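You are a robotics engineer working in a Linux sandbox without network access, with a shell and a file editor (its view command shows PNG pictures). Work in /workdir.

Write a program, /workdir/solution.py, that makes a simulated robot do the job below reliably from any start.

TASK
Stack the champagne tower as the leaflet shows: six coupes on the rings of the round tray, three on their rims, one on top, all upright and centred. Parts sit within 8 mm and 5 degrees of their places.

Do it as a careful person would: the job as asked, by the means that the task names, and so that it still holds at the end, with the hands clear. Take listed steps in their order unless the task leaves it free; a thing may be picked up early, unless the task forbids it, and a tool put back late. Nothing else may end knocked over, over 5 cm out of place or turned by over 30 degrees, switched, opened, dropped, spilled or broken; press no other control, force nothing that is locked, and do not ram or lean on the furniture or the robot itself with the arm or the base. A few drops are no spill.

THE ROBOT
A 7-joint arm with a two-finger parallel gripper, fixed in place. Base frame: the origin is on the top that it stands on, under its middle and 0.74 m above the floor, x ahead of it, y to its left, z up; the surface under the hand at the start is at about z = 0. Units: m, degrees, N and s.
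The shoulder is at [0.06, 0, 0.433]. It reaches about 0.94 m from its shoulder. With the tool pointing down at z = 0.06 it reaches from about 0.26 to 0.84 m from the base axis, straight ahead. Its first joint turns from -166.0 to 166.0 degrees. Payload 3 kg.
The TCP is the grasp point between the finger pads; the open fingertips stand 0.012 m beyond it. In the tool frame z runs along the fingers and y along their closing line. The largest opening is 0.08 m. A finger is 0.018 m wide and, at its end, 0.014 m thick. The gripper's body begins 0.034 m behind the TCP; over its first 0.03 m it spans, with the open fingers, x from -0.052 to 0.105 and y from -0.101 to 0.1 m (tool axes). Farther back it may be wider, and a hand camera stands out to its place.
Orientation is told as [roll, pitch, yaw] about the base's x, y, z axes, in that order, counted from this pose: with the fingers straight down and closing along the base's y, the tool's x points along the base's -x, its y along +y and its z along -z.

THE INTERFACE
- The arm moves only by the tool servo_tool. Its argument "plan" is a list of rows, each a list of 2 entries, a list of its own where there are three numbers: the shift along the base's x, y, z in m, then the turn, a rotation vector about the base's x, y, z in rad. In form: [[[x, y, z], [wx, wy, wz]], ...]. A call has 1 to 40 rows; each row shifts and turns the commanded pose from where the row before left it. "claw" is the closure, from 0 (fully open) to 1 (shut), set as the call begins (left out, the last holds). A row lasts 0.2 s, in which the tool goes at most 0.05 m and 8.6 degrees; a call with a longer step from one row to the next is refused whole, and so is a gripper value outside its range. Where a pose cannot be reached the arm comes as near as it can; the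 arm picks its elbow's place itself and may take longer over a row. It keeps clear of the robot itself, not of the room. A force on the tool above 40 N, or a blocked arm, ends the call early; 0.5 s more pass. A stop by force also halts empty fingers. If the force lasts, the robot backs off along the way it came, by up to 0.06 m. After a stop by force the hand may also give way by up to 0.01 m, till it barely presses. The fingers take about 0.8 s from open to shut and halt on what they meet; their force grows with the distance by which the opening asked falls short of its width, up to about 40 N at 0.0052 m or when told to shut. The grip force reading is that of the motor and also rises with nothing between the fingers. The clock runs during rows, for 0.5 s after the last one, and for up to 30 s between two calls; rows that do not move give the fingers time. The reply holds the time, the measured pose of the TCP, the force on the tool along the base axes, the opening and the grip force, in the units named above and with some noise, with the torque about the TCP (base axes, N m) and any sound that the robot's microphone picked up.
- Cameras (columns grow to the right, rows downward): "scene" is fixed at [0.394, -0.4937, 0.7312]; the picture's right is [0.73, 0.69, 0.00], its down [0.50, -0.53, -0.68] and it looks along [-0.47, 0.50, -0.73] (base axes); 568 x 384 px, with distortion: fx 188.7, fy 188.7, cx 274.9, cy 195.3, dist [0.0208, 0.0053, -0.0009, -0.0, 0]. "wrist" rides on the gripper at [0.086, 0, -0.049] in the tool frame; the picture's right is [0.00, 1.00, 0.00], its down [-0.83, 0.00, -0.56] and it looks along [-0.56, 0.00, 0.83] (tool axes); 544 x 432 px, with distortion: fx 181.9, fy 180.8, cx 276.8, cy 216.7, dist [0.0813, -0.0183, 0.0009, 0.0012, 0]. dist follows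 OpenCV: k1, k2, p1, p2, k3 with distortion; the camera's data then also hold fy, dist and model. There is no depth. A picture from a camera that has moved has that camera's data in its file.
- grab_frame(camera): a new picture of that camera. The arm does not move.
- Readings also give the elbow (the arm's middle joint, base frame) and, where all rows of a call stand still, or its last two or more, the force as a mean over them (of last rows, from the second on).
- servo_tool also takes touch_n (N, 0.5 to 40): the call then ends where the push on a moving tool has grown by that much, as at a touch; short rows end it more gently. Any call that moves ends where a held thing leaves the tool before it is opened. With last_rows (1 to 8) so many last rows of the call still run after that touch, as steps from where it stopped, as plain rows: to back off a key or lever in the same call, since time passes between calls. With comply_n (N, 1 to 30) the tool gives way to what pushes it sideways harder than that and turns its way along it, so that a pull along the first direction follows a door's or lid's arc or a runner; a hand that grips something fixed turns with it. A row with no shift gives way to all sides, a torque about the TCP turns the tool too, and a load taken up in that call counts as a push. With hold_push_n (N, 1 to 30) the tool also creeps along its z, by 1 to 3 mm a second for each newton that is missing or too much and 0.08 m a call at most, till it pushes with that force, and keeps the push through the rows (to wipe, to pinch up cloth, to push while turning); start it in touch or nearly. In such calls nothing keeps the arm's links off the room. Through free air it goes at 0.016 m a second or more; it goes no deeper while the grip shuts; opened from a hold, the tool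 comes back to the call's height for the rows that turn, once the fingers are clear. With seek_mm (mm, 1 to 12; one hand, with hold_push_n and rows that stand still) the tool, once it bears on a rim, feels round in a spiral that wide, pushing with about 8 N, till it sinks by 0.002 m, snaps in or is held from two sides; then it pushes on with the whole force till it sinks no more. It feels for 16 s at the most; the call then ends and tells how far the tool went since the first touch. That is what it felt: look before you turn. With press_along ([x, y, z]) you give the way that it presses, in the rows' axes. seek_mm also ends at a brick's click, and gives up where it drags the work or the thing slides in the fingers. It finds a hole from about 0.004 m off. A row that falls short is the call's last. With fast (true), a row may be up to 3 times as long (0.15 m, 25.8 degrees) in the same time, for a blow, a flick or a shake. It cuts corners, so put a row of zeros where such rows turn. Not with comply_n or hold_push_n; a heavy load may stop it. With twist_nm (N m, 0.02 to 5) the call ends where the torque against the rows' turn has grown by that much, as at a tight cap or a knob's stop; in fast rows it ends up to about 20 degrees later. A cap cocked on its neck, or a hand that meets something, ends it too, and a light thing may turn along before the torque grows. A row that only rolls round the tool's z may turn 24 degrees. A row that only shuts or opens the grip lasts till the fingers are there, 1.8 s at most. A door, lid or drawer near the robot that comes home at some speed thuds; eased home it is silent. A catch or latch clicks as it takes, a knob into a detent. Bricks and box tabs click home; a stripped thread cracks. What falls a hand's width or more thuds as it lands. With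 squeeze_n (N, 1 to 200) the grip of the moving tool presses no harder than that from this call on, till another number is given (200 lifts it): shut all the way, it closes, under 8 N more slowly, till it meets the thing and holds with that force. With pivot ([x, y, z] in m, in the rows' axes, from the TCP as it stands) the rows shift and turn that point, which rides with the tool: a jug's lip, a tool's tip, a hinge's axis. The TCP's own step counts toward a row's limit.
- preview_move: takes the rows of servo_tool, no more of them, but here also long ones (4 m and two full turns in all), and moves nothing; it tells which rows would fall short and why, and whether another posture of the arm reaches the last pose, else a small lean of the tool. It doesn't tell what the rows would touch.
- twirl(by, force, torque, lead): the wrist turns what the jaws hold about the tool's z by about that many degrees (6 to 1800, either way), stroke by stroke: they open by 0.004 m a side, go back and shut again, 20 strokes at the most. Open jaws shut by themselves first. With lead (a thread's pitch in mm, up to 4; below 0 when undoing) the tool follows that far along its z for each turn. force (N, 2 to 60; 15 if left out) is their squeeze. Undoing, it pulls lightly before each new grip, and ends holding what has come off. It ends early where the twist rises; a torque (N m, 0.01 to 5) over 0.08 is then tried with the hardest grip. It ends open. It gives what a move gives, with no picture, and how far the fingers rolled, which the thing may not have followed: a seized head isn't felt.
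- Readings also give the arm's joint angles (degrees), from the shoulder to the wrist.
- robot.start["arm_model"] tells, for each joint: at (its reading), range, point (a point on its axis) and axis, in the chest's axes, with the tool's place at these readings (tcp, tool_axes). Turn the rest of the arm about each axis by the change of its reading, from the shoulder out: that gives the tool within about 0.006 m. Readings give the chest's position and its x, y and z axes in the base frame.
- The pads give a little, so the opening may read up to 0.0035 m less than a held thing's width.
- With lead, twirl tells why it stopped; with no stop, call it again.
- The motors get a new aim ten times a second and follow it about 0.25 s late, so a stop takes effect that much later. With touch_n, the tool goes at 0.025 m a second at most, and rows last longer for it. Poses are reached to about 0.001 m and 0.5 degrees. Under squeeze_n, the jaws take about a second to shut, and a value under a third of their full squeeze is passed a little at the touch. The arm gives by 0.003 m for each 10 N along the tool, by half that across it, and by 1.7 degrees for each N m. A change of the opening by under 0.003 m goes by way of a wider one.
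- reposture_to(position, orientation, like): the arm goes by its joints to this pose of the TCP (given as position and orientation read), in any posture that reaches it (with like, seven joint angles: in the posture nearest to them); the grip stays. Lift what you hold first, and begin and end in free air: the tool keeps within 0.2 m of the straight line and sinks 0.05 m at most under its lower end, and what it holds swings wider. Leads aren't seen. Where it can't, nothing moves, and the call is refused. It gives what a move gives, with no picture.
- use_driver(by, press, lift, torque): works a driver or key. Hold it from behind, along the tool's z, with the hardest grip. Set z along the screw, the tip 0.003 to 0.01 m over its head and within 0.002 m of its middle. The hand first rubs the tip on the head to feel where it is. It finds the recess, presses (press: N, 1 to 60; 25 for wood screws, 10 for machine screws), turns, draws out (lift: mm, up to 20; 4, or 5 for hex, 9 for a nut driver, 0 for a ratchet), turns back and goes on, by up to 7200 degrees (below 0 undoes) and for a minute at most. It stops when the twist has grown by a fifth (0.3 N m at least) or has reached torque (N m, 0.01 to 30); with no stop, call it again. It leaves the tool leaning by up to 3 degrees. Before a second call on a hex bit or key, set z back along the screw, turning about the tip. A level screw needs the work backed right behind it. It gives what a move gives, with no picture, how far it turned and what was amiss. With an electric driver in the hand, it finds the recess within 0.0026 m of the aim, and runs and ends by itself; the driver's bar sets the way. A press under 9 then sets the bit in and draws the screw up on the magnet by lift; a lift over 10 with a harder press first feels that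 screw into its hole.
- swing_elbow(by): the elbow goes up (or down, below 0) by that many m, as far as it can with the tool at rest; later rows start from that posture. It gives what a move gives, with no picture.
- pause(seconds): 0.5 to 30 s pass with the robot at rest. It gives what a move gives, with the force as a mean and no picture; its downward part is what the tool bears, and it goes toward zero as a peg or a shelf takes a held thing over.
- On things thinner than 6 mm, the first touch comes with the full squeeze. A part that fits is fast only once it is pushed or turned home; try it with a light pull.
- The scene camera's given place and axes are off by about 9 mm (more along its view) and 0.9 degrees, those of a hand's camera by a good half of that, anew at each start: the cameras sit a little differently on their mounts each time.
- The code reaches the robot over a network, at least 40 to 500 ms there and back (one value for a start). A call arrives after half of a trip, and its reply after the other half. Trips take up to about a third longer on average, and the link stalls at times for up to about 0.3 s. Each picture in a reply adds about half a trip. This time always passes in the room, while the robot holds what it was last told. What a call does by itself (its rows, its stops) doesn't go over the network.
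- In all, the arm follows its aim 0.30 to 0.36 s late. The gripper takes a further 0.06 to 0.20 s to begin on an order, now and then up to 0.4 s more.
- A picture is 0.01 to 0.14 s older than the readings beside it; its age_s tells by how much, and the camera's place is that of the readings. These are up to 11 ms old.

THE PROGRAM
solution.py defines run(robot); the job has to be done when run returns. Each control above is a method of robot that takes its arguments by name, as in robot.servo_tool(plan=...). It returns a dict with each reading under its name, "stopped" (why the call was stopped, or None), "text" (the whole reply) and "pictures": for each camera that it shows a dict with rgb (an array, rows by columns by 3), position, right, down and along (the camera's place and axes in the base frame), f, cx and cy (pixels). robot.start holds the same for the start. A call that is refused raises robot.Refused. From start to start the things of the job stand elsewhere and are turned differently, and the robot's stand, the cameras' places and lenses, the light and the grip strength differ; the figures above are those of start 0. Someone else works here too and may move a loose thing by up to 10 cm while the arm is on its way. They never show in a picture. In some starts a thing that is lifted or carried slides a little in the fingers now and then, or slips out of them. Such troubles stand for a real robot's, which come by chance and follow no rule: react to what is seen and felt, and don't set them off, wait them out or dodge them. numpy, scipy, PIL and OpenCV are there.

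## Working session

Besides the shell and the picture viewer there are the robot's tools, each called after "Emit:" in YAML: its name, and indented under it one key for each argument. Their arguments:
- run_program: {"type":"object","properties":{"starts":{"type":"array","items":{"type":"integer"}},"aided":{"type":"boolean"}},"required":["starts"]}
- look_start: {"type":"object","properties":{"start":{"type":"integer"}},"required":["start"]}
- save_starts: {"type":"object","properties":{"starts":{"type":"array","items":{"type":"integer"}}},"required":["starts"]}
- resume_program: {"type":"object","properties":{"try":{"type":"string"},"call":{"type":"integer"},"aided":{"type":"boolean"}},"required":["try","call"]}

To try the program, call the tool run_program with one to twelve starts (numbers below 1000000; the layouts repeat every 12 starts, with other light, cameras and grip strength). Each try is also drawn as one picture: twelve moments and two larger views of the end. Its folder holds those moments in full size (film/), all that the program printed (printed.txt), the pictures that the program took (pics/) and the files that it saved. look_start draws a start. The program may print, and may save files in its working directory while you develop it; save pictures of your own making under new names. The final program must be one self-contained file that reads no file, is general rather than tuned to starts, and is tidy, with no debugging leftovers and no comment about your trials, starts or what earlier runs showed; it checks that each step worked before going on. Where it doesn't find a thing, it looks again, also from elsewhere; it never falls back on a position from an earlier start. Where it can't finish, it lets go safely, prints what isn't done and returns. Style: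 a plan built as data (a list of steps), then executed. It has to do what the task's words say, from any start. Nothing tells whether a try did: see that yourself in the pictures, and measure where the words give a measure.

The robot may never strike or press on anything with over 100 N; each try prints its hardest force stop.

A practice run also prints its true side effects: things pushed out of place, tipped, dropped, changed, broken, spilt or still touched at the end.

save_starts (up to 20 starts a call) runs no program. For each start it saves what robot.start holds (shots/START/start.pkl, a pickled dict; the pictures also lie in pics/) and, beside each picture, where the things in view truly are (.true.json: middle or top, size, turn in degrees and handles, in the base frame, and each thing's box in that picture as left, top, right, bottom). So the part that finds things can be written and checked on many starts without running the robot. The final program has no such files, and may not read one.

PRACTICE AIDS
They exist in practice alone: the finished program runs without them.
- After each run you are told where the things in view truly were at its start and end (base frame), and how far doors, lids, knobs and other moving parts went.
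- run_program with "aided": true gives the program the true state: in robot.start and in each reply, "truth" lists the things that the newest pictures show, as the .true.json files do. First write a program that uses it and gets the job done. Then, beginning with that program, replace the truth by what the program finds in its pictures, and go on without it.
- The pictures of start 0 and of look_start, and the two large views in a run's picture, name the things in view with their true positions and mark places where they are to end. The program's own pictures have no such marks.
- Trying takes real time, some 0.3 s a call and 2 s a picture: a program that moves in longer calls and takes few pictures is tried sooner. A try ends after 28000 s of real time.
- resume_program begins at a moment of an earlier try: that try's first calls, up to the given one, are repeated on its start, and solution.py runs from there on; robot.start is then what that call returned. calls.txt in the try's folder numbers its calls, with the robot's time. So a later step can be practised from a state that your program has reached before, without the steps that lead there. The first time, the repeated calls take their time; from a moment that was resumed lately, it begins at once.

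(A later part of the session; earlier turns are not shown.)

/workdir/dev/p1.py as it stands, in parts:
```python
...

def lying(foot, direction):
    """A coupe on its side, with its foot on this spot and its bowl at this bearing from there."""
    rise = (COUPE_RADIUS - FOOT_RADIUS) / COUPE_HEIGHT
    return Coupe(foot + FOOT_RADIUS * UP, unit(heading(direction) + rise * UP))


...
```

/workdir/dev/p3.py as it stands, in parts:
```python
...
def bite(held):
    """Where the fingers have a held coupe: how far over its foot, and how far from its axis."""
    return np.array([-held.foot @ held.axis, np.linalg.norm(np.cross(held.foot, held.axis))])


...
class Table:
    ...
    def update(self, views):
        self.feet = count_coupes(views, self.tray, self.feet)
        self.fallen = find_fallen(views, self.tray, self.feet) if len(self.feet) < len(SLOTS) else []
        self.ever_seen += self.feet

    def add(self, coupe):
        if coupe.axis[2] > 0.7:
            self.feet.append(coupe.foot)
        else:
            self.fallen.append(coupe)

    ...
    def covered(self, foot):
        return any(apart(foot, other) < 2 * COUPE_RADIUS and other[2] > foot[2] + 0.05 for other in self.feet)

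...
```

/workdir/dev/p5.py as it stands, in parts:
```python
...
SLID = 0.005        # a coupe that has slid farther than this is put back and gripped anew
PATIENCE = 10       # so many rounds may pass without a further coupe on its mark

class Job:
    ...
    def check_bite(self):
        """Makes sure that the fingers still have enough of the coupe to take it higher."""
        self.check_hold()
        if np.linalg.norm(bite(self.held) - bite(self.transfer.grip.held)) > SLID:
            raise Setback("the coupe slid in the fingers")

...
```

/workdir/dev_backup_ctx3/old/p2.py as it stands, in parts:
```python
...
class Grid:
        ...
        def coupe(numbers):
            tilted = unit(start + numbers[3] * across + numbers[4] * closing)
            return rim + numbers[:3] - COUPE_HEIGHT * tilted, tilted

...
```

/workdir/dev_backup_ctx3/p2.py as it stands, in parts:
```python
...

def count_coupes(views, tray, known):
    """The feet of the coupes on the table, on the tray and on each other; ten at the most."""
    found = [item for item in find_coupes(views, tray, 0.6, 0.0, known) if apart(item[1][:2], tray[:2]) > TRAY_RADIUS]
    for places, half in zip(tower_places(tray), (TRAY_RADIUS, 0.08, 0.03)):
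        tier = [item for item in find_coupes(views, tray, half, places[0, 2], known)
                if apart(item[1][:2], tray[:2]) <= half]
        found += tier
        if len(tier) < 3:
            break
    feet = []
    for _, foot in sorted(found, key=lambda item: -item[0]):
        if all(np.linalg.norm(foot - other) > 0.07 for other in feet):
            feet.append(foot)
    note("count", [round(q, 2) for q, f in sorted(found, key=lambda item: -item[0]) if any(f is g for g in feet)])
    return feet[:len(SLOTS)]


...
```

Emit:
run_program:
  starts: [0,2,5,7,8,10]
  aided: true

```text
start 0: the program ran to its end; ended at 938 s after 426 calls; force stops 0; side effects: none; picture: runs/018_start0/film.png
truly, at the start (base frame, m): tower tray middle [0.299, -0.039, 0.008], turned -84.0 degrees; champagne coupe middle [0.226, 0.185, 0.045], turned -90.0 degrees; champagne coupe middle [0.326, 0.196, 0.045], turned -96.0 degrees; champagne coupe middle [0.43, 0.185, 0.045], turned -90.0 degrees; champagne coupe middle [0.25, 0.311, 0.045], turned -105.0 degrees; champagne coupe middle [0.406, 0.309, 0.045], turned -96.0 degrees; champagne coupe middle [0.155, -0.277, 0.045], turned -89.0 degrees; champagne coupe middle [0.279, -0.27, 0.045], turned -80.0 degrees; champagne coupe middle [0.43, -0.265, 0.045], turned -90.0 degrees; champagne coupe middle [0.226, -0.374, 0.045], turned -90.0 degrees; champagne coupe middle [0.43, -0.372, 0.045], turned -86.0 degrees; leaflet middle [0.582, -0.04, 0.133], turned -90.0 degrees
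truly, at the end (base frame, m): tower tray middle [0.299, -0.039, 0.008], turned -84.0 degrees; champagne coupe middle [0.249, -0.044, 0.14], turned -126.0 degrees; champagne coupe middle [0.34, 0.05, 0.05], turned -64.0 degrees; champagne coupe middle [0.269, 0.0, 0.05], turned -30.0 degrees; champagne coupe middle [0.124, 0.293, 0.036], turned -67.0 degrees; champagne coupe middle [0.348, -0.037, 0.05], turned -66.0 degrees; champagne coupe middle [0.318, 0.006, 0.14], turned -45.0 degrees; champagne coupe middle [0.2, -0.049, 0.05], turned -108.0 degrees; champagne coupe middle [0.278, -0.083, 0.05], turned 178.0 degrees; champagne coupe middle [0.328, -0.08, 0.14], turned -125.0 degrees; champagne coupe middle [0.355, -0.118, 0.05], turned -13.0 degrees
Setback: injected drop
Setback: injected drop
Setback: no coupe for the next place is in reach
Setback: no coupe for the next place is in reach
Setback: no coupe for the next place is in reach
Setback: no coupe for the next place is in reach
Setback: no coupe for the next place is in reach
Setback: no coupe for the next place is in reach
Setback: no coupe for the next place is in reach
Setback: no coupe for the next place is in reach
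Setback: no coupe for the next place is in reach
Setback: no coupe for the next place is in reach
Not done: no coupe stands well at these places (tier, number): [(2, 0)]

start 2: the program ran to its end; ended at 909 s after 478 calls; force stops 0; side effects: none; picture: runs/018_start2/film.png
truly, at the start (base frame, m): tower tray middle [0.463, -0.306, 0.008], turned -175.0 degrees; champagne coupe middle [0.698, -0.154, 0.045], turned 170.0 degrees; champagne coupe middle [0.683, -0.315, 0.045], turned 174.0 degrees; champagne coupe middle [0.691, -0.42, 0.045], turned 177.0 degrees; champagne coupe middle [0.828, -0.201, 0.045], turned 161.0 degrees; champagne coupe middle [0.81, -0.325, 0.045], turned -159.0 degrees; champagne coupe middle [0.231, -0.194, 0.045], turned 178.0 degrees; champagne coupe middle [0.229, -0.304, 0.045], turned -169.0 degrees; champagne coupe middle [0.235, -0.43, 0.045], turned 180.0 degrees; champagne coupe middle [0.109, -0.273, 0.045], turned 177.0 degrees; champagne coupe middle [0.107, -0.446, 0.045], turned 157.0 degrees; leaflet middle [0.46, -0.582, 0.133], turned 180.0 degrees
truly, at the end (base frame, m): tower tray middle [0.463, -0.306, 0.008], turned -175.0 degrees; champagne coupe middle [0.455, -0.209, 0.05], turned -165.0 degrees; champagne coupe middle [0.418, -0.286, 0.05], turned -155.0 degrees; champagne coupe middle [0.502, -0.279, 0.05], turned 110.0 degrees; champagne coupe middle [0.422, -0.335, 0.14], turned 170.0 degrees; champagne coupe middle [0.551, -0.349, 0.05], turned 82.0 degrees; champagne coupe middle [0.458, -0.256, 0.14], turned 151.0 degrees; champagne coupe middle [0.468, -0.356, 0.05], turned -163.0 degrees; champagne coupe middle [0.38, -0.361, 0.05], turned 179.0 degrees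; champagne coupe middle [0.508, -0.328, 0.14], turned -148.0 degrees; champagne coupe middle [0.463, -0.307, 0.23], turned 109.0 degrees
Setback: injected drop
Setback: injected drop
Setback: no coupe for the next place is in reach
Setback: a coupe still lies on its side
The tower stands.

start 5: the program ran to its end; ended at 888 s after 476 calls; force stops 0; side effects: none; picture: runs/018_start5/film.png
truly, at the start (base frame, m): tower tray middle [0.467, -0.295, 0.008], turned -179.0 degrees; champagne coupe middle [0.679, -0.188, 0.045], turned -175.0 degrees; champagne coupe middle [0.687, -0.332, 0.045], turned 177.0 degrees; champagne coupe middle [0.685, -0.43, 0.045], turned 180.0 degrees; champagne coupe middle [0.806, -0.218, 0.045], turned -146.0 degrees; champagne coupe middle [0.803, -0.389, 0.045], turned -175.0 degrees; champagne coupe middle [0.215, -0.145, 0.045], turned 164.0 degrees; champagne coupe middle [0.245, -0.326, 0.045], turned 161.0 degrees; champagne coupe middle [0.235, -0.43, 0.045], turned 180.0 degrees; champagne coupe middle [0.112, -0.263, 0.045], turned -175.0 degrees; champagne coupe middle [0.096, -0.371, 0.045], turned 174.0 degrees
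truly, at the end (base frame, m): tower tray middle [0.467, -0.295, 0.008], turned -179.0 degrees; champagne coupe middle [0.465, -0.197, 0.05], turned -153.0 degrees; champagne coupe middle [0.382, -0.347, 0.05], turned -137.0 degrees; champagne coupe middle [0.508, -0.27, 0.05], turned 113.0 degrees; champagne coupe middle [0.468, -0.345, 0.05], turned -85.0 degrees; champagne coupe middle [0.637, -0.258, 0.036], turned -168.0 degrees; champagne coupe middle [0.215, -0.145, 0.045], turned 164.0 degrees; champagne coupe middle [0.424, -0.272, 0.05], turned 139.0 degrees; champagne coupe middle [0.238, -0.316, 0.036], turned -17.0 degrees; champagne coupe middle [0.464, -0.245, 0.14], turned 135.0 degrees; champagne coupe middle [0.553, -0.344, 0.05], turned -116.0 degrees; gin miniature middle [-0.065, -0.415, 0.051], turned 180.0 degrees; leaflet middle [0.46, -0.582, 0.133], turned 180.0 degrees
Setback: injected drop
Setback: injected drop
Setback: the coupe slid in the fingers
Setback: the coupe slid in the fingers
Setback: the coupe slid in the fingers
Setback: the coupe slid in the fingers
Setback: the coupe slid in the fingers
Setback: the coupe slid in the fingers
Setback: the coupe slid in the fingers
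Setback: the coupe slid in the fingers
Setback: the coupe slid in the fingers
Setback: the coupe slid in the fingers
Not done: no coupe stands well at these places (tier, number): [(1, 1), (1, 2), (2, 0)]

start 7: the program ran to its end; ended at 864 s after 456 calls; force stops 0; side effects: none; picture: runs/018_start7/film.png
truly, at the start (base frame, m): tower tray middle [0.288, -0.043, 0.008], turned -94.0 degrees; champagne coupe middle [0.223, 0.185, 0.045], turned -86.0 degrees; champagne coupe middle [0.324, 0.192, 0.045], turned -86.0 degrees; champagne coupe middle [0.421, 0.189, 0.045], turned -92.0 degrees; champagne coupe middle [0.252, 0.334, 0.045], turned -93.0 degrees; champagne coupe middle [0.423, 0.302, 0.045], turned -110.0 degrees; champagne coupe middle [0.185, -0.269, 0.045], turned -85.0 degrees; champagne coupe middle [0.316, -0.272, 0.045], turned -98.0 degrees; champagne coupe middle [0.423, -0.274, 0.045], turned -87.0 degrees; champagne coupe middle [0.208, -0.411, 0.045], turned -92.0 degrees; champagne coupe middle [0.429, -0.382, 0.045], turned -105.0 degrees; leaflet middle [0.582, -0.04, 0.133], turned -90.0 degrees
truly, at the end (base frame, m): tower tray middle [0.288, -0.043, 0.008], turned -94.0 degrees; champagne coupe middle [0.239, -0.04, 0.14], turned -130.0 degrees; champagne coupe middle [0.336, -0.047, 0.05], turned -88.0 degrees; champagne coupe middle [0.266, 0.001, 0.05], turned -22.0 degrees; champagne coupe middle [0.318, -0.003, 0.14], turned -27.0 degrees; champagne coupe middle [0.345, 0.039, 0.05], turned -22.0 degrees; champagne coupe middle [0.19, -0.034, 0.05], turned -120.0 degrees; champagne coupe middle [0.288, -0.044, 0.23], turned 158.0 degrees; champagne coupe middle [0.26, -0.084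, 0.05], turned -163.0 degrees; champagne coupe middle [0.31, -0.088, 0.14], turned -99.0 degrees; champagne coupe middle [0.331, -0.131, 0.05], turned 168.0 degrees; leaflet middle [0.582, -0.04, 0.133], turned -90.0 degrees
Setback: injected drop
Setback: the coupe is no longer where it was
Setback: injected drop
Setback: no coupe for the next place is in reach
Setback: the coupe slid in the fingers
Setback: a coupe still lies on its side
The tower stands.

start 8: the program ran to its end; ended at 890 s after 470 calls; force stops 0; side effects: none; picture: runs/018_start8/film.png
truly, at the start (base frame, m): tower tray middle [0.534, 0.117, 0.008], turned -129.0 degrees; champagne coupe middle [0.584, 0.393, 0.045], turned -131.0 degrees; champagne coupe middle [0.725, 0.257, 0.045], turned -128.0 degrees; champagne coupe middle [0.788, 0.18, 0.045], turned -135.0 degrees; champagne coupe middle [0.705, 0.454, 0.045], turned -137.0 degrees; champagne coupe middle [0.877, 0.244, 0.045], turned -148.0 degrees; champagne coupe middle [0.288, 0.036, 0.045], turned -139.0 degrees; champagne coupe middle [0.366, -0.048, 0.045], turned -134.0 degrees; champagne coupe middle [0.456, -0.119, 0.045], turned -137.0 degrees; champagne coupe middle [0.254, -0.098, 0.045], turned -144.0 degrees; champagne coupe middle [0.362, -0.197, 0.045], turned -158.0 degrees; leaflet middle [0.734, -0.088, 0.133], turned -135.0 degrees; gold-rimmed flute middle [0.184, -0.262, 0.072], turned -135.0 degrees; gin miniature middle [0.247, -0.339, 0.051], turned -135.0 degrees
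truly, at the end (base frame, m): tower tray middle [0.534, 0.117, 0.008], turned -129.0 degrees; champagne coupe middle [0.459, 0.178, 0.05], turned -118.0 degrees; champagne coupe middle [0.52, 0.025, 0.05], turned 137.0 degrees; champagne coupe middle [0.542, 0.165, 0.05], turned -179.0 degrees; champagne coupe middle [0.58, 0.134, 0.14], turned 49.0 degrees; champagne coupe middle [0.533, 0.116, 0.23], turned 99.0 degrees; champagne coupe middle [0.496, 0.148, 0.14], turned -161.0 degrees; champagne coupe middle [0.488, 0.1, 0.05], turned -125.0 degrees; champagne coupe middle [0.574, 0.085, 0.05], turned 3.0 degrees; champagne coupe middle [0.526, 0.068, 0.14], turned -136.0 degrees; champagne coupe middle [0.627, 0.151, 0.05], turned -122.0 degrees
Setback: injected drop
Setback: the coupe is no longer where it was
Setback: a coupe still lies on its side
Setback: injected drop
The tower stands.

start 10: the program ran to its end; ended at 819 s after 411 calls; force stops 0; side effects: none; picture: runs/018_start10/film.png
truly, at the start (base frame, m): tower tray middle [0.454, -0.308, 0.008], turned 177.0 degrees; champagne coupe middle [0.68, -0.153, 0.045], turned 162.0 degrees; champagne coupe middle [0.691, -0.318, 0.045], turned -173.0 degrees; champagne coupe middle [0.679, -0.426, 0.045], turned 177.0 degrees; champagne coupe middle [0.831, -0.244, 0.045], turned 169.0 degrees; champagne coupe middle [0.801, -0.361, 0.045], turned 172.0 degrees; champagne coupe middle [0.209, -0.157, 0.045], turned 177.0 degrees; champagne coupe middle [0.236, -0.329, 0.045], turned -171.0 degrees; champagne coupe middle [0.235, -0.43, 0.045], turned 180.0 degrees; champagne coupe middle [0.102, -0.254, 0.045], turned 167.0 degrees; champagne coupe middle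 [0.091, -0.427, 0.045], turned 165.0 degrees
truly, at the end (base frame, m): tower tray middle [0.454, -0.308, 0.008], turned 177.0 degrees; champagne coupe middle [0.449, -0.359, 0.05], turned 154.0 degrees; champagne coupe middle [0.498, -0.287, 0.05], turned -158.0 degrees; champagne coupe middle [0.365, -0.352, 0.05], turned -117.0 degrees; champagne coupe middle [0.537, -0.362, 0.05], turned 50.0 degrees; champagne coupe middle [0.409, -0.33, 0.14], turned -128.0 degrees; champagne coupe middle [0.495, -0.335, 0.14], turned -161.0 degrees; champagne coupe middle [0.413, -0.281, 0.05], turned -127.0 degrees; champagne coupe middle [0.46, -0.21, 0.05], turned -166.0 degrees; champagne coupe middle [0.452, -0.308, 0.23], turned -143.0 degrees; champagne coupe middle [0.456, -0.258, 0.14], turned -120.0 degrees
Setback: injected drop
Setback: injected drop
Setback: no coupe for the next place is in reach
The tower stands.
```

```bash
cd /workdir; python3 dev/sum.py 018 | cut -c1-170 | grep -v "no coupe for" | head -70; grep -n "CHOOSE\|sight\|pinch\|hold\|TRUE\|SETB" runs/018_start5/log.txt | sed -n '/INJECT\|injected/,$p' | tail -42 | cut -c1-250 | head -32
```

```text
== 018_start0 maxq3 29 unw 0 pics 136 final 9 9 maxoff 2.8 minq 0.61 rounds 18 / 14
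   slide #39 slid  0.5708 -1.3282 moved 6.993 tilt 2.828
   #68 INJECT drop
   #71 SETBACK injected drop (0.3403 0.1605 0.1783) 0.0398
   #223 INJECT drop
   #226 SETBACK injected drop (0.2755 0.2859 0.1763) 0.04
   #230  NEW champagne coupe (0.124 0.293 0.036) 84
== 018_start2 maxq3 36 unw 0 pics 151 final 10 10 maxoff 3.0 minq 0.43 rounds 18 / 10
   #86 INJECT drop
   #89 SETBACK injected drop (0.2727 -0.4292 0.1755) 0.04
   #241 INJECT drop
   #244 SETBACK injected drop (0.1456 -0.4409 0.1755) 0.0404
   #250  NEW champagne coupe (0.066 -0.346 0.036) 84
   #375  NEW champagne coupe (0.163 -0.248 0.036) 84
   #383 SETBACK a coupe still lies on its side (0.3865 -0.2405 0.3785) 0.022
== 018_start5 maxq3 155 unw 1 pics 135 final 8 7 maxoff 3.8 minq 0.72 rounds 13 / 13
   #63 INJECT drop
   #66 SETBACK injected drop (0.2682 -0.4121 0.1761) 0.0401
   #72  NEW champagne coupe (0.282 -0.29 0.035) 85
   #220 INJECT drop
   #223 SETBACK injected drop (0.7631 -0.383 0.177) 0.0398
   #228  NEW champagne coupe (0.637 -0.258 0.036) 84
   slide #244 slid -3. 5.2 moved 6.716 tilt 89.01
   #244 SETBACK the coupe slid in the fingers (0.2861 -0.3345 0.0854) 0.0043
   #255  NEW champagne coupe (0.28 -0.293 0.035) 85
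   slide #272 slid -3.4 6.3 moved 7.867 tilt 88.89
   #272 SETBACK the coupe slid in the fingers (0.2821 -0.3395 0.0855) 0.0039
   #281  NEW champagne coupe (0.278 -0.297 0.035) 85
   slide #299 slid -3.1 5.7 moved 6.514 tilt 88.67
   #299 SETBACK the coupe slid in the fingers (0.2783 -0.3408 0.0864) 0.0043
   #307  NEW champagne coupe (0.275 -0.301 0.035) 85
   slide #322 slid -2.9 4.7 moved 7.386 tilt 88.06
   #322 SETBACK the coupe slid in the fingers (0.2746 -0.3459 0.085) 0.0043
   #330  NEW champagne coupe (0.271 -0.304 0.035) 85
   slide #348 slid -3.3 6.5 moved 9.339 tilt 87.74
   #348 SETBACK the coupe slid in the fingers (0.2708 -0.3474 0.0874) 0.0042
   #356  NEW champagne coupe (0.267 -0.307 0.035) 85
   slide #373 slid -3.5 6.7 moved 8.181 tilt 88.08
   #373 SETBACK the coupe slid in the fingers (0.262 -0.3511 0.0895) 0.004
   #381  NEW champagne coupe (0.262 -0.309 0.035) 85
   slide #397 slid -3. 5.1 moved 6.674 tilt 88.68
   #397 SETBACK the coupe slid in the fingers (0.2529 -0.3524 0.0868) 0.0043
   #405  NEW champagne coupe (0.258 -0.311 0.035) 85
   slide #421 slid -3.5 4.4 moved 6.442 tilt 87.41
   #421 SETBACK the coupe slid in the fingers (0.2552 -0.3563 0.0878) 0.0042
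   #429  NEW champagne coupe (0.261 -0.316 0.036) 84
   slide #445 slid -3.3 5.  moved 8.717 tilt 87.94
   #445 SETBACK the coupe slid in the fingers (0.2496 -0.3575 0.087) 0.0042
   #453  NEW champagne coupe (0.241 -0.313 0.036) 84
   slide #470 slid -3.6 6.3 moved 9.298 tilt 87.25
   #470 SETBACK the coupe slid in the fingers (0.233 -0.3571 0.0875) 0.0042
== 018_start7 maxq3 57 unw 0 pics 140 final 10 10 maxoff 4.5 minq 0.47 rounds 14 / 12
   slide #24 slid  2. -3.4 moved 4.656 tilt 5.459
   #67 INJECT drop
   #70 SETBACK injected drop (0.2777 -0.2721 0.1786) 0.0397
   #76  NEW champagne coupe (0.312 -0.27 0.036) 84
   #218 SETBACK the coupe is no longer where it was (0.2693 0.2899 0.1331) 0.0228
   #258 INJECT drop
   #261 SETBACK injected drop (0.3618 0.336 0.1759) 0.0398
   slide #342 slid -1.3 5.1 moved 5.692 tilt 85.41
   #342 SETBACK the coupe slid in the fingers (0.2883 -0.3069 0.0893) 0.0038
   #350  NEW champagne coupe (0.352 -0.316 0.036) 84
   slide #367 slid -1.6 2.2 moved 5.728 tilt 86.48
   #379  NEW champagne coupe (0.265 -0.343 0.036) 84
   #385 SETBACK a coupe still lies on its side (0.3805 0.078 0.3815) 0.0224
== 018_start8 maxq3 75 unw 0 pics 148 final 10 10 maxoff 4.4 minq 0.44 rounds 15 / 11
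   #82 INJECT drop
   #85 SETBACK injected drop (0.4617 -0.0818 0.1765) 0.0395
   #89  NEW champagne coupe (0.473 -0.125 0.036) 84
   #166 SETBACK the coupe is no longer where it was (0.7 0.4093 0.1302) 0.022
350:#371 pinch [-0.0012 -0.0011 0.0008] 0.0042 22.1 (0.8 -0.6 0)
352:#373  TRUE (0.266 -0.307 0.061) 91 (0.008 0.115)
353:#373 hold [ 0.2686 -0.3025 0.0602] tilt 88.08 slid [-3.5 6.7] moved 8.181 [[0.6833 0.9333]] 0.004
354:#373 SETBACK the coupe slid in the fingers (0.262 -0.3511 0.0895) 0.004
356:#375  TRUE (0.262 -0.31 0.063) 87 (0.007 0.119)
357:#375 hold [ 0.2645 -0.3054 0.0623] tilt 83.97 slid [-3.6 6.4] moved 0.4688 [[0.7333 0.9 ]] 0.004
366:#388 CHOOSE (0 5.271 [ 0.2578 -0.3536 0.031 ] [ 0.1219 -0.3225 0.031 ] 4 [ 0.4 -61.7 0.1 6.6 -14.7 56.4] [ 0.3 -79.3 0.1 6.4 5.3 -0.5]) 52
368:#390  TRUE (0.262 -0.309 0.035) 85 (-0.022 0.092)
369:#390 sight ([ 0.2598 -0.352 0.031 ] [0.0259 0.9935 0.1104]) [0.002 0.0016 0. ] [[0.7333 1. ]]
370:#395 pinch [ 0.0004 -0.0003 0.0005] 0.0045 22.8 (-0.1 -0.7 0.6)
372:#397  TRUE (0.261 -0.309 0.06) 91 (0.007 0.113)
373:#397 hold [ 0.2636 -0.3052 0.0589] tilt 88.68 slid [-3. 5.1] moved 6.674 [[0.6333 0.9833]] 0.0043
374:#397 SETBACK the coupe slid in the fingers (0.2529 -0.3524 0.0868) 0.0043
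376:#399  TRUE (0.259 -0.311 0.062) 86 (0.006 0.118)
377:#399 hold [ 0.2623 -0.307 0.0615] tilt 83.99 slid [-3.1 5.1] moved 0.7539 [[0.7167 1. ]] 0.0043
386:#412 CHOOSE (0 5.428 [ 0.2521 -0.3551 0.031 ] [ 0.1225 -0.3846 0.031 ] 4 [ 0.4 -61.6 0.1 6.3 0.4 54.5] [ 0.4 -80.9 0.1 6.3 0.5 -22.4]) 47
388:#414  TRUE (0.258 -0.311 0.035) 85 (-0.022 0.092)
389:#414 sight ([ 0.2542 -0.3537 0.031 ] [0.0897 0.9898 0.1104]) [0.0021 0.0014 0. ] [[0.7167 0.8833]]
390:#419 pinch [ 0.0002 -0.0015 -0.0003] 0.0044 22 (0.3 -1.1 -0.4)
392:#421  TRUE (0.257 -0.313 0.061) 91 (0.007 0.114)
393:#421 hold [ 0.2596 -0.3084 0.0594] tilt 87.41 slid [-3.5 4.4] moved 6.442 [[0.5833 0.9 ]] 0.0042
394:#421 SETBACK the coupe slid in the fingers (0.2552 -0.3563 0.0878) 0.0042
396:#423  TRUE (0.255 -0.315 0.062) 87 (0.007 0.117)
397:#423 hold [ 0.258 -0.3111 0.0617] tilt 83.81 slid [-3.2 4.1] moved 0.9952 [[0.55 0.8167]] 0.0042
406:#436 CHOOSE (0 5.599 [ 0.2514 -0.3594 0.031 ] [ 0.1213 -0.316 0.031 ] 4 [ 0.4 -62.4 0.1 6.4 -6.8 49.9] [ 0.3 -79.3 0.1 6.4 6.2 -8.8]) 41
408:#438  TRUE (0.261 -0.316 0.036) 84 (-0.024 0.095)
409:#438 sight ([ 0.2523 -0.3586 0.031 ] [0.183 0.9769 0.1104]) [0.0008 0.0008 0. ] [[0.65 1. ]]
410:#443 pinch [ 0.0014 -0. 0. ] 0.0046 22.5 (0.4 -0.8 1.1)
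412:#445  TRUE (0.26 -0.315 0.06) 91 (0.004 0.116)
413:#445 hold [ 0.2637 -0.3113 0.0587] tilt 87.94 slid [-3.3 5. ] moved 8.717 [[0.6 0.9167]] 0.0042
414:#445 SETBACK the coupe slid in the fingers (0.2496 -0.3575 0.087) 0.0042
416:#447  TRUE (0.256 -0.318 0.062) 86 (0.003 0.12)
```

```bash
cd /workdir; for s in 2 7 8; do echo == $s; grep -n " count \| survey \| fallen \|SETBACK" runs/018_start$s/log.txt | cut -c1-150 | grep -B2 -A3 "count.* 0\.4[0-9]" | head -40; done
```

```text
== 2
10:#11 count (0.85 0.77 0.72 0.71 0.68 0.65 0.59 0.55 0.43)
11:#11 fallen ()
19:#22 count (1.03 0.98 0.89 0.87 0.86 0.79 0.76 0.74 0.63)
20:#22 fallen ()
29:#32 count (1.08 1 0.92 0.87 0.86 0.79 0.77 0.74 0.67 0.45)
30:#32 survey 10 ((0 0) (0 5) (0 1) (0 4) (0 3) (0 2) (1 0) (1 1) (1 2) (2 0)) ()
86:#89 SETBACK injected drop (0.2727 -0.4292 0.1755) 0.04
92:#99 count (1.01 1 0.89 0.88 0.86 0.77 0.73 0.72 0.66 0.56)
--
245:#258 fallen ((0.5669 [ 0.0648 -0.3443 0.036 ] 116.9 0.1104))
246:#258 survey 9 ((1 1) (1 2) (2 0)) ([0.3 1. ] [-2.6 -0. ] [ 1.3 -2. ] [ 1.4 -2. ] [0.4 0.3] [-0.5 0. ] [-1. 2.1])
299:#316 count (0.88 0.86 0.78 0.7 0.65 0.59 0.54 0.47)
300:#316 fallen ((0.4933 [ 0.0642 -0.3443 0.036 ] 117.3 0.1104) (0.1753 [-0.1077 -0.261 0.036 ] -86.64 0.1104) (0.1728 [-0.0983 -0.164 0.036 ] 87.38 0
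305:#324 count (0.89 0.89 0.8 0.73 0.71 0.68 0.62 0.62)
306:#324 fallen ((0.4981 [ 0.0654 -0.3436 0.036 ] 117.4 0.1104) (0.1739 [-0.1063 -0.2626 0.036 ] -89.72 0.1104) (0.1575 [-0.1017 -0.1636 0.036 ] 87.24
312:#333 count (0.96 0.9 0.87 0.78 0.78 0.73 0.64 0.61 0.48)
313:#333 fallen ((0.4808 [ 0.0643 -0.3443 0.036 ] 117.6 0.1104) (0.1719 [-0.1053 -0.2628 0.036 ] -91.9 0.1104) (0.1594 [-0.1033 -0.1634 0.036 ] 86.94 
314:#333 survey 9 ((2 0)) ([-0.2 0.5] [-3. -0.1] [ 0.5 -2.3] [ 0. -1.6] [-0.6 -0.4] [-1.1 -0.4] [-0.6 2.1] [-0.7 -1.2] [ 1.6 -0.8])
315:#333 SETBACK no coupe for the next place is in reach (0.6155 -0.1188 0.3796) 0.0223
--
331:#353 fallen ((0.5947 [ 0.0644 -0.3446 0.036 ] 117.2 0.1104))
332:#353 survey 9 ((2 0)) ([-0.1 0.8] [-2.7 0.3] [ 0.8 -1.9] [ 1. -1.6] [-0.8 0.6] [-0.8 0.1] [-1. 2.] [-0.9 -0.8] [ 1.5 -0.8])
356:#383 count (0.84 0.8 0.74 0.67 0.62 0.62 0.51 0.47 0.46)
357:#383 fallen ((0.6558 [ 0.1632 -0.2464 0.036 ] 20.31 0.1104) (0.1692 [-0.1006 -0.1655 0.036 ] 88.18 0.1104) (0.1519 [-0.1337 -0.2443 0.036 ] -118.8
358:#383 survey 9 ((2 0)) ([0.4 0.8] [-2.5 -0.3] [ 1.3 -2. ] [ 1.4 -2.6] [-0.4 0.6] [-0.8 0.3] [-0.1 2. ] [-0. -1.3] [ 2.4 -1.2])
359:#383 SETBACK a coupe still lies on its side (0.3865 -0.2405 0.3785) 0.022
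--
396:#424 count (0.81 0.8 0.76 0.75 0.73 0.69 0.61 0.53 0.51)
397:#424 fallen ((0.1814 [-0.1119 -0.2625 0.036 ] -89.44 0.1104))
402:#432 count (0.87 0.8 0.79 0.77 0.75 0.74 0.69 0.66 0.49)
403:#432 fallen ((0.205 [-0.1092 -0.2632 0.036 ] -90.14 0.1104) (0.1692 [-0.1032 -0.1638 0.036 ] 87.79 0.1104))
410:#442 count (0.91 0.82 0.8 0.8 0.77 0.74 0.72 0.71 0.52 0.48)
411:#442 survey 10 ((2 0)) ([-0.1 0.8] [-2.8 -0.2] [ 0.4 -2.1] [ 0.7 -2.6] [-0.5 -0.2] [-0.8 -0.4] [-0.4 1.8] [-0.5 -1.4] [ 1.5 -1.2])
438:#470 count (1 0.84 0.8 0.77 0.71 0.68 0.68 0.64 0.53)
439:#470 fallen ()
444:#478 count (0.98 0.88 0.85 0.84 0.83 0.8 0.78 0.64 0.56 0.49)
445:#478 survey 10 () ([0.1 1. ] [-2.9 0.7] [ 0.7 -1.6] [ 0.9 -0.9] [-0.5 0.6] [-1. -0.2] [-0.5 2.2] [-0.8 -0.7] [ 1. -0.5] [ 0.4 -1. ])
== 7
235:#238 count (0.98 0.9 0.87 0.87 0.77 0.77 0.74 0.72)
236:#238 fallen ((0.6994 [ 0.3129 -0.2694 0.036 ] 52.51 0.1104) (0.3286 [ 0.3672 -0.2019 0.036 ] 52.83 0.1104) (0.2086 [ 0.255 -0.6219 0.036 ] -12.15 
242:#247 count (0.98 0.94 0.9 0.87 0.84 0.83 0.77 0.77 0.47)
243:#247 fallen ((0.6983 [ 0.3129 -0.2694 0.036 ] 52.51 0.1104) (0.2425 [-0.3455 -0.639 0.036 ] -42.29 0.1104) (0.2328 [-0.3126 -0.5972 0.036 ] 110.5 
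244:#247 survey 9 ((1 0) (1 2) (2 0)) ([3.4 1.3] [-2.7 3.2] [-0. -1.1] [-1.7 0.3] [ 0.2 -0.8] [-1.1 0.7] [-1.2 0.6])
254:#261 SETBACK injected drop (0.3618 0.336 0.1759) 0.0398
262:#273 count (0.93 0.88 0.82 0.81 0.77 0.77 0.73 0.65 0.47)
263:#273 fallen ((0.6669 [ 0.3125 -0.269 0.036 ] 52.5 0.1104))
264:#273 survey 9 ((1 0) (1 2) (2 0)) ([3.2 1.2] [-2.8 3.1] [-0.3 -1. ] [-1.7 0.4] [-0.2 -1.4] [-1.2 -0.1] [-1.1 -0. ])
317:#326 count (0.92 0.84 0.82 0.69 0.66 0.6 0.55 0.53 0.52)
== 8
102:#111 survey 9 ((0 2) (0 5) (0 4) (0 0) (1 1) (1 2) (1 0) (2 0)) ([-0.7 -0.2] [-0.7 -0. ])
159:#166 SETBACK the coupe is no longer where it was (0.7 0.4093 0.1302) 0.022
164:#176 count (0.94 0.92 0.91 0.89 0.88 0.86 0.84 0.8 0.48)
165:#176 fallen ((0.5058 [ 0.4746 -0.128 0.036 ] -11.98 0.1104))
166:#176 survey 9 ((0 4) (0 0) (1 1) (1 2) (1 0) (2 0)) ([-0.7 -0.3] [ 0.3 -2.1] [-1. -0.1] [-0.1 0.2])
190:#205 count (0.97 0.96 0.95 0.92 0.8 0.8 0.79 0.75 0.57)
--
411:#438 count (0.95 0.9 0.86 0.84 0.81 0.78 0.68 0.66 0.65 0.56)
412:#438 survey 10 ((2 0)) ([1.5 0.3] [-1.3 -0.8] [0.2 4.1] [-1.6 0.2] [ 1.9 -1.4] [-1.7 0.5] [-0.3 1. ] [-2. 1.1] [-0.9 -1.3])
442:#470 count (1.01 0.87 0.82 0.76 0.7 0.67 0.61 0.57 0.57 0.44)
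443:#470 survey 10 () ([2.5 0.6] [-0.1 0.7] [1.6 4.1] [-0.9 1.1] [ 2.7 -1.5] [ 0.7 -0.6] [1.8 1.4] [-0.9 1.4] [ 0. -1.1] [-0.4 -0. ])
```

```bash
cd /workdir; grep -n "tray \[\|leaflet" runs/018_start2/log.txt | head -3; grep "PIC" runs/018_start2/log.txt | tail -4 | cut -c1-120; python3 - <<'EOF'
from PIL import Image
import glob
F=sorted(glob.glob('/workdir/runs/018_start2/pics/*_wrist.png'))[-4:]
print(F)
im=Image.new('RGB',(1088,864))
for i,f in enumerate(F): im.paste(Image.open(f),(544*(i%2),432*(i//2)))
im.save('/workdir/dev/a.png')
EOF
```

```text
8:#11 tray [ 0.5 -0.3 94.7] [ 5.6 2.6 -3.1 -0.2 0. -0.1] [0.9833 0.9972 1. 0.9972 1. ] 0.6652
9:#11 leaflet ([ 0.4541 -0.4878 0. ] [ 0.0175 -0.9998 0. ])
#472  PIC wrist t 896.5 (0.2651 -0.2595 0.3802) (0 24.1 -21.5) 0.0225 q (-47 -21 1 146 -9 76 -20)
#474  PIC wrist t 899.6 (0.6359 -0.3043 0.378) (0.2 0.3 32.5) 0.0225 q (-37 21 11 98 -4 61 -57)
#476  PIC wrist t 904.2 (0.4237 -0.1915 0.3807) (0.3 0 -87.9) 0.0225 q (-36 -20 9 148 4 51 56)
#478  PIC wrist t 909.1 (0.5322 -0.1336 0.3799) (0.4 0.2 44.3) 0.0225 q (-17 -6 1 133 0 52 -60)
['/workdir/runs/018_start2/pics/520_wrist.png', '/workdir/runs/018_start2/pics/522_wrist.png', '/workdir/runs/018_start2/pics/524_wrist.png', '/workdir/runs/018_start2/pics/526_wrist.png']
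```

View /workdir/dev/a.png

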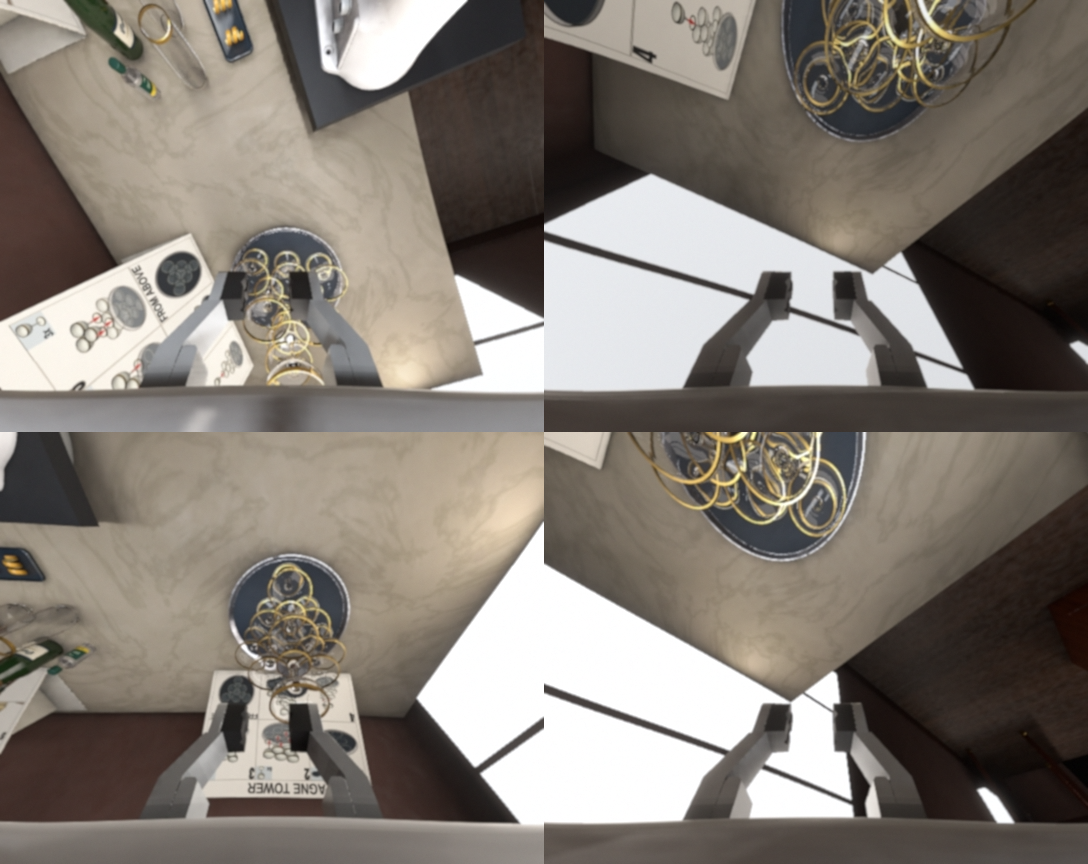

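```bash
cd /workdir; head -c 600 runs/018_start2/printed.txt; echo; tail -3 runs/018_start2/calls.txt | cut -c1-200; ls runs/018_start2/pics | sed 's/^[0-9]*//' | sort | uniq -c; ls runs/018_start2/film; cd dev; python3 - <<'EOF'
s=open('p3.py').read()
def rep(a,b):
    global s
    assert s.count(a)==1,(s.count(a),a)
    s=s.replace(a,b)
rep('''        self.feet = count_coupes(views, self.tray, self.feet)
''','''        """Takes the coupes from the views; one that is hidden by those that it bears is still there."""
        known, self.feet = self.feet, count_coupes(views, self.tray, self.feet)
        self.feet += [foot for foot in known if self.covered(foot) and stands_apart(foot, self.feet)]
''')
open('p3.py','w').write(s)
s=open('p2.py').read()
rep('''        if all(np.linalg.norm(foot - other) > 0.07 for other in feet):
''','''        if stands_apart(foot, feet):
''')
rep('''def count_coupes(views''','''def stands_apart(foot, feet):
    return all(np.linalg.norm(foot - other) > 0.07 for other in feet)


def count_coupes(views''')
open('p2.py','w').write(s)
s=open('p5.py').read()
rep('''        if np.linalg.norm(bite(self.held) - bite(self.transfer.grip.held)) > SLID:
''','''        allowed = SLID if upright(self.transfer.source) else SLID + SAG
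        if np.linalg.norm(bite(self.held) - bite(self.transfer.grip.held)) > allowed:
''')
rep('''PATIENCE = 10 ''','''SAG = 0.006         # one that is taken up lying sags in the fingers besides
PATIENCE = 10 ''')
open('p5.py','w').write(s)
s=open('p3.py').read()
rep('''        if coupe.axis[2] > 0.7:
''','''        if upright(coupe):
''')
open('p3.py','w').write(s)
s=open('p1.py').read()
rep('''def lying(foot''','''def upright(coupe):
    return coupe.axis[2] > 0.7


def lying(foot''')
open('p1.py','w').write(s)
EOF
./mk.sh; grep -n "if len(tier) < 3" -B6 -A3 p2.py
```

```text
Setback: injected drop
Setback: injected drop
Setback: no coupe for the next place is in reach
Setback: a coupe still lies on its side
The tower stands.

476 904.3 s grab_frame
477 909.1 s servo_tool
478 909.2 s grab_frame
      2 _scene.json
      2 _scene.png
    151 _wrist.json
    151 _wrist.png
00_0s.png
01_25s.png
02_91s.png
03_117s.png
04_148s.png
05_209s.png
06_264s.png
07_370s.png
08_458s.png
09_594s.png
10_840s.png
11_909s.png
241-    """The feet of the coupes on the table, on the tray and on each other; ten at the most."""
242-    found = [item for item in find_coupes(views, tray, 0.6, 0.0, known) if apart(item[1][:2], tray[:2]) > TRAY_RADIUS]
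243-    for places, half in zip(tower_places(tray), (TRAY_RADIUS, 0.08, 0.03)):
244-        tier = [item for item in find_coupes(views, tray, half, places[0, 2], known)
245-                if apart(item[1][:2], tray[:2]) <= half]
246-        found += tier
247:        if len(tier) < 3:
248-            break
249-    feet = []
250-    for _, foot in sorted(found, key=lambda item: -item[0]):
```

```bash
cd /workdir/dev; cat > strip.py <<'EOF'
import re,sys
t=open(sys.argv[1]).read()
t="".join(l for l in t.splitlines(True) if not re.match(r'\s*(if options: )?note\(',l))
t=re.sub(r'\n{4,}','\n\n\n',t)
t=re.sub(r'([^\n])\n\n(def |class |# ---)',r'\1\n\n\n\2',t)
sys.stdout.write(t.rstrip()+"\n")
EOF
python3 strip.py main.py > /tmp/final.py; wc /tmp/final.py; awk 'length>120{print FILENAME":"FNR": "length}' /tmp/final.py; python3 -m pyflakes /tmp/final.py 2>&1 | head; grep -c INJECT ../solution.py; tail -22 ../solution.py | head -3; grep -n "^INJECT" ../solution.py
```

```text
 1214  6549 56766 /tmp/final.py
/tmp/final.py:697: 125
/tmp/final.py:917: 127
/tmp/final.py:1039: 122
/tmp/final.py:1122: 129
python3.13: No module named pyflakes
6
    INJECT
except NameError:
    INJECT = None
1230:INJECT = None
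```

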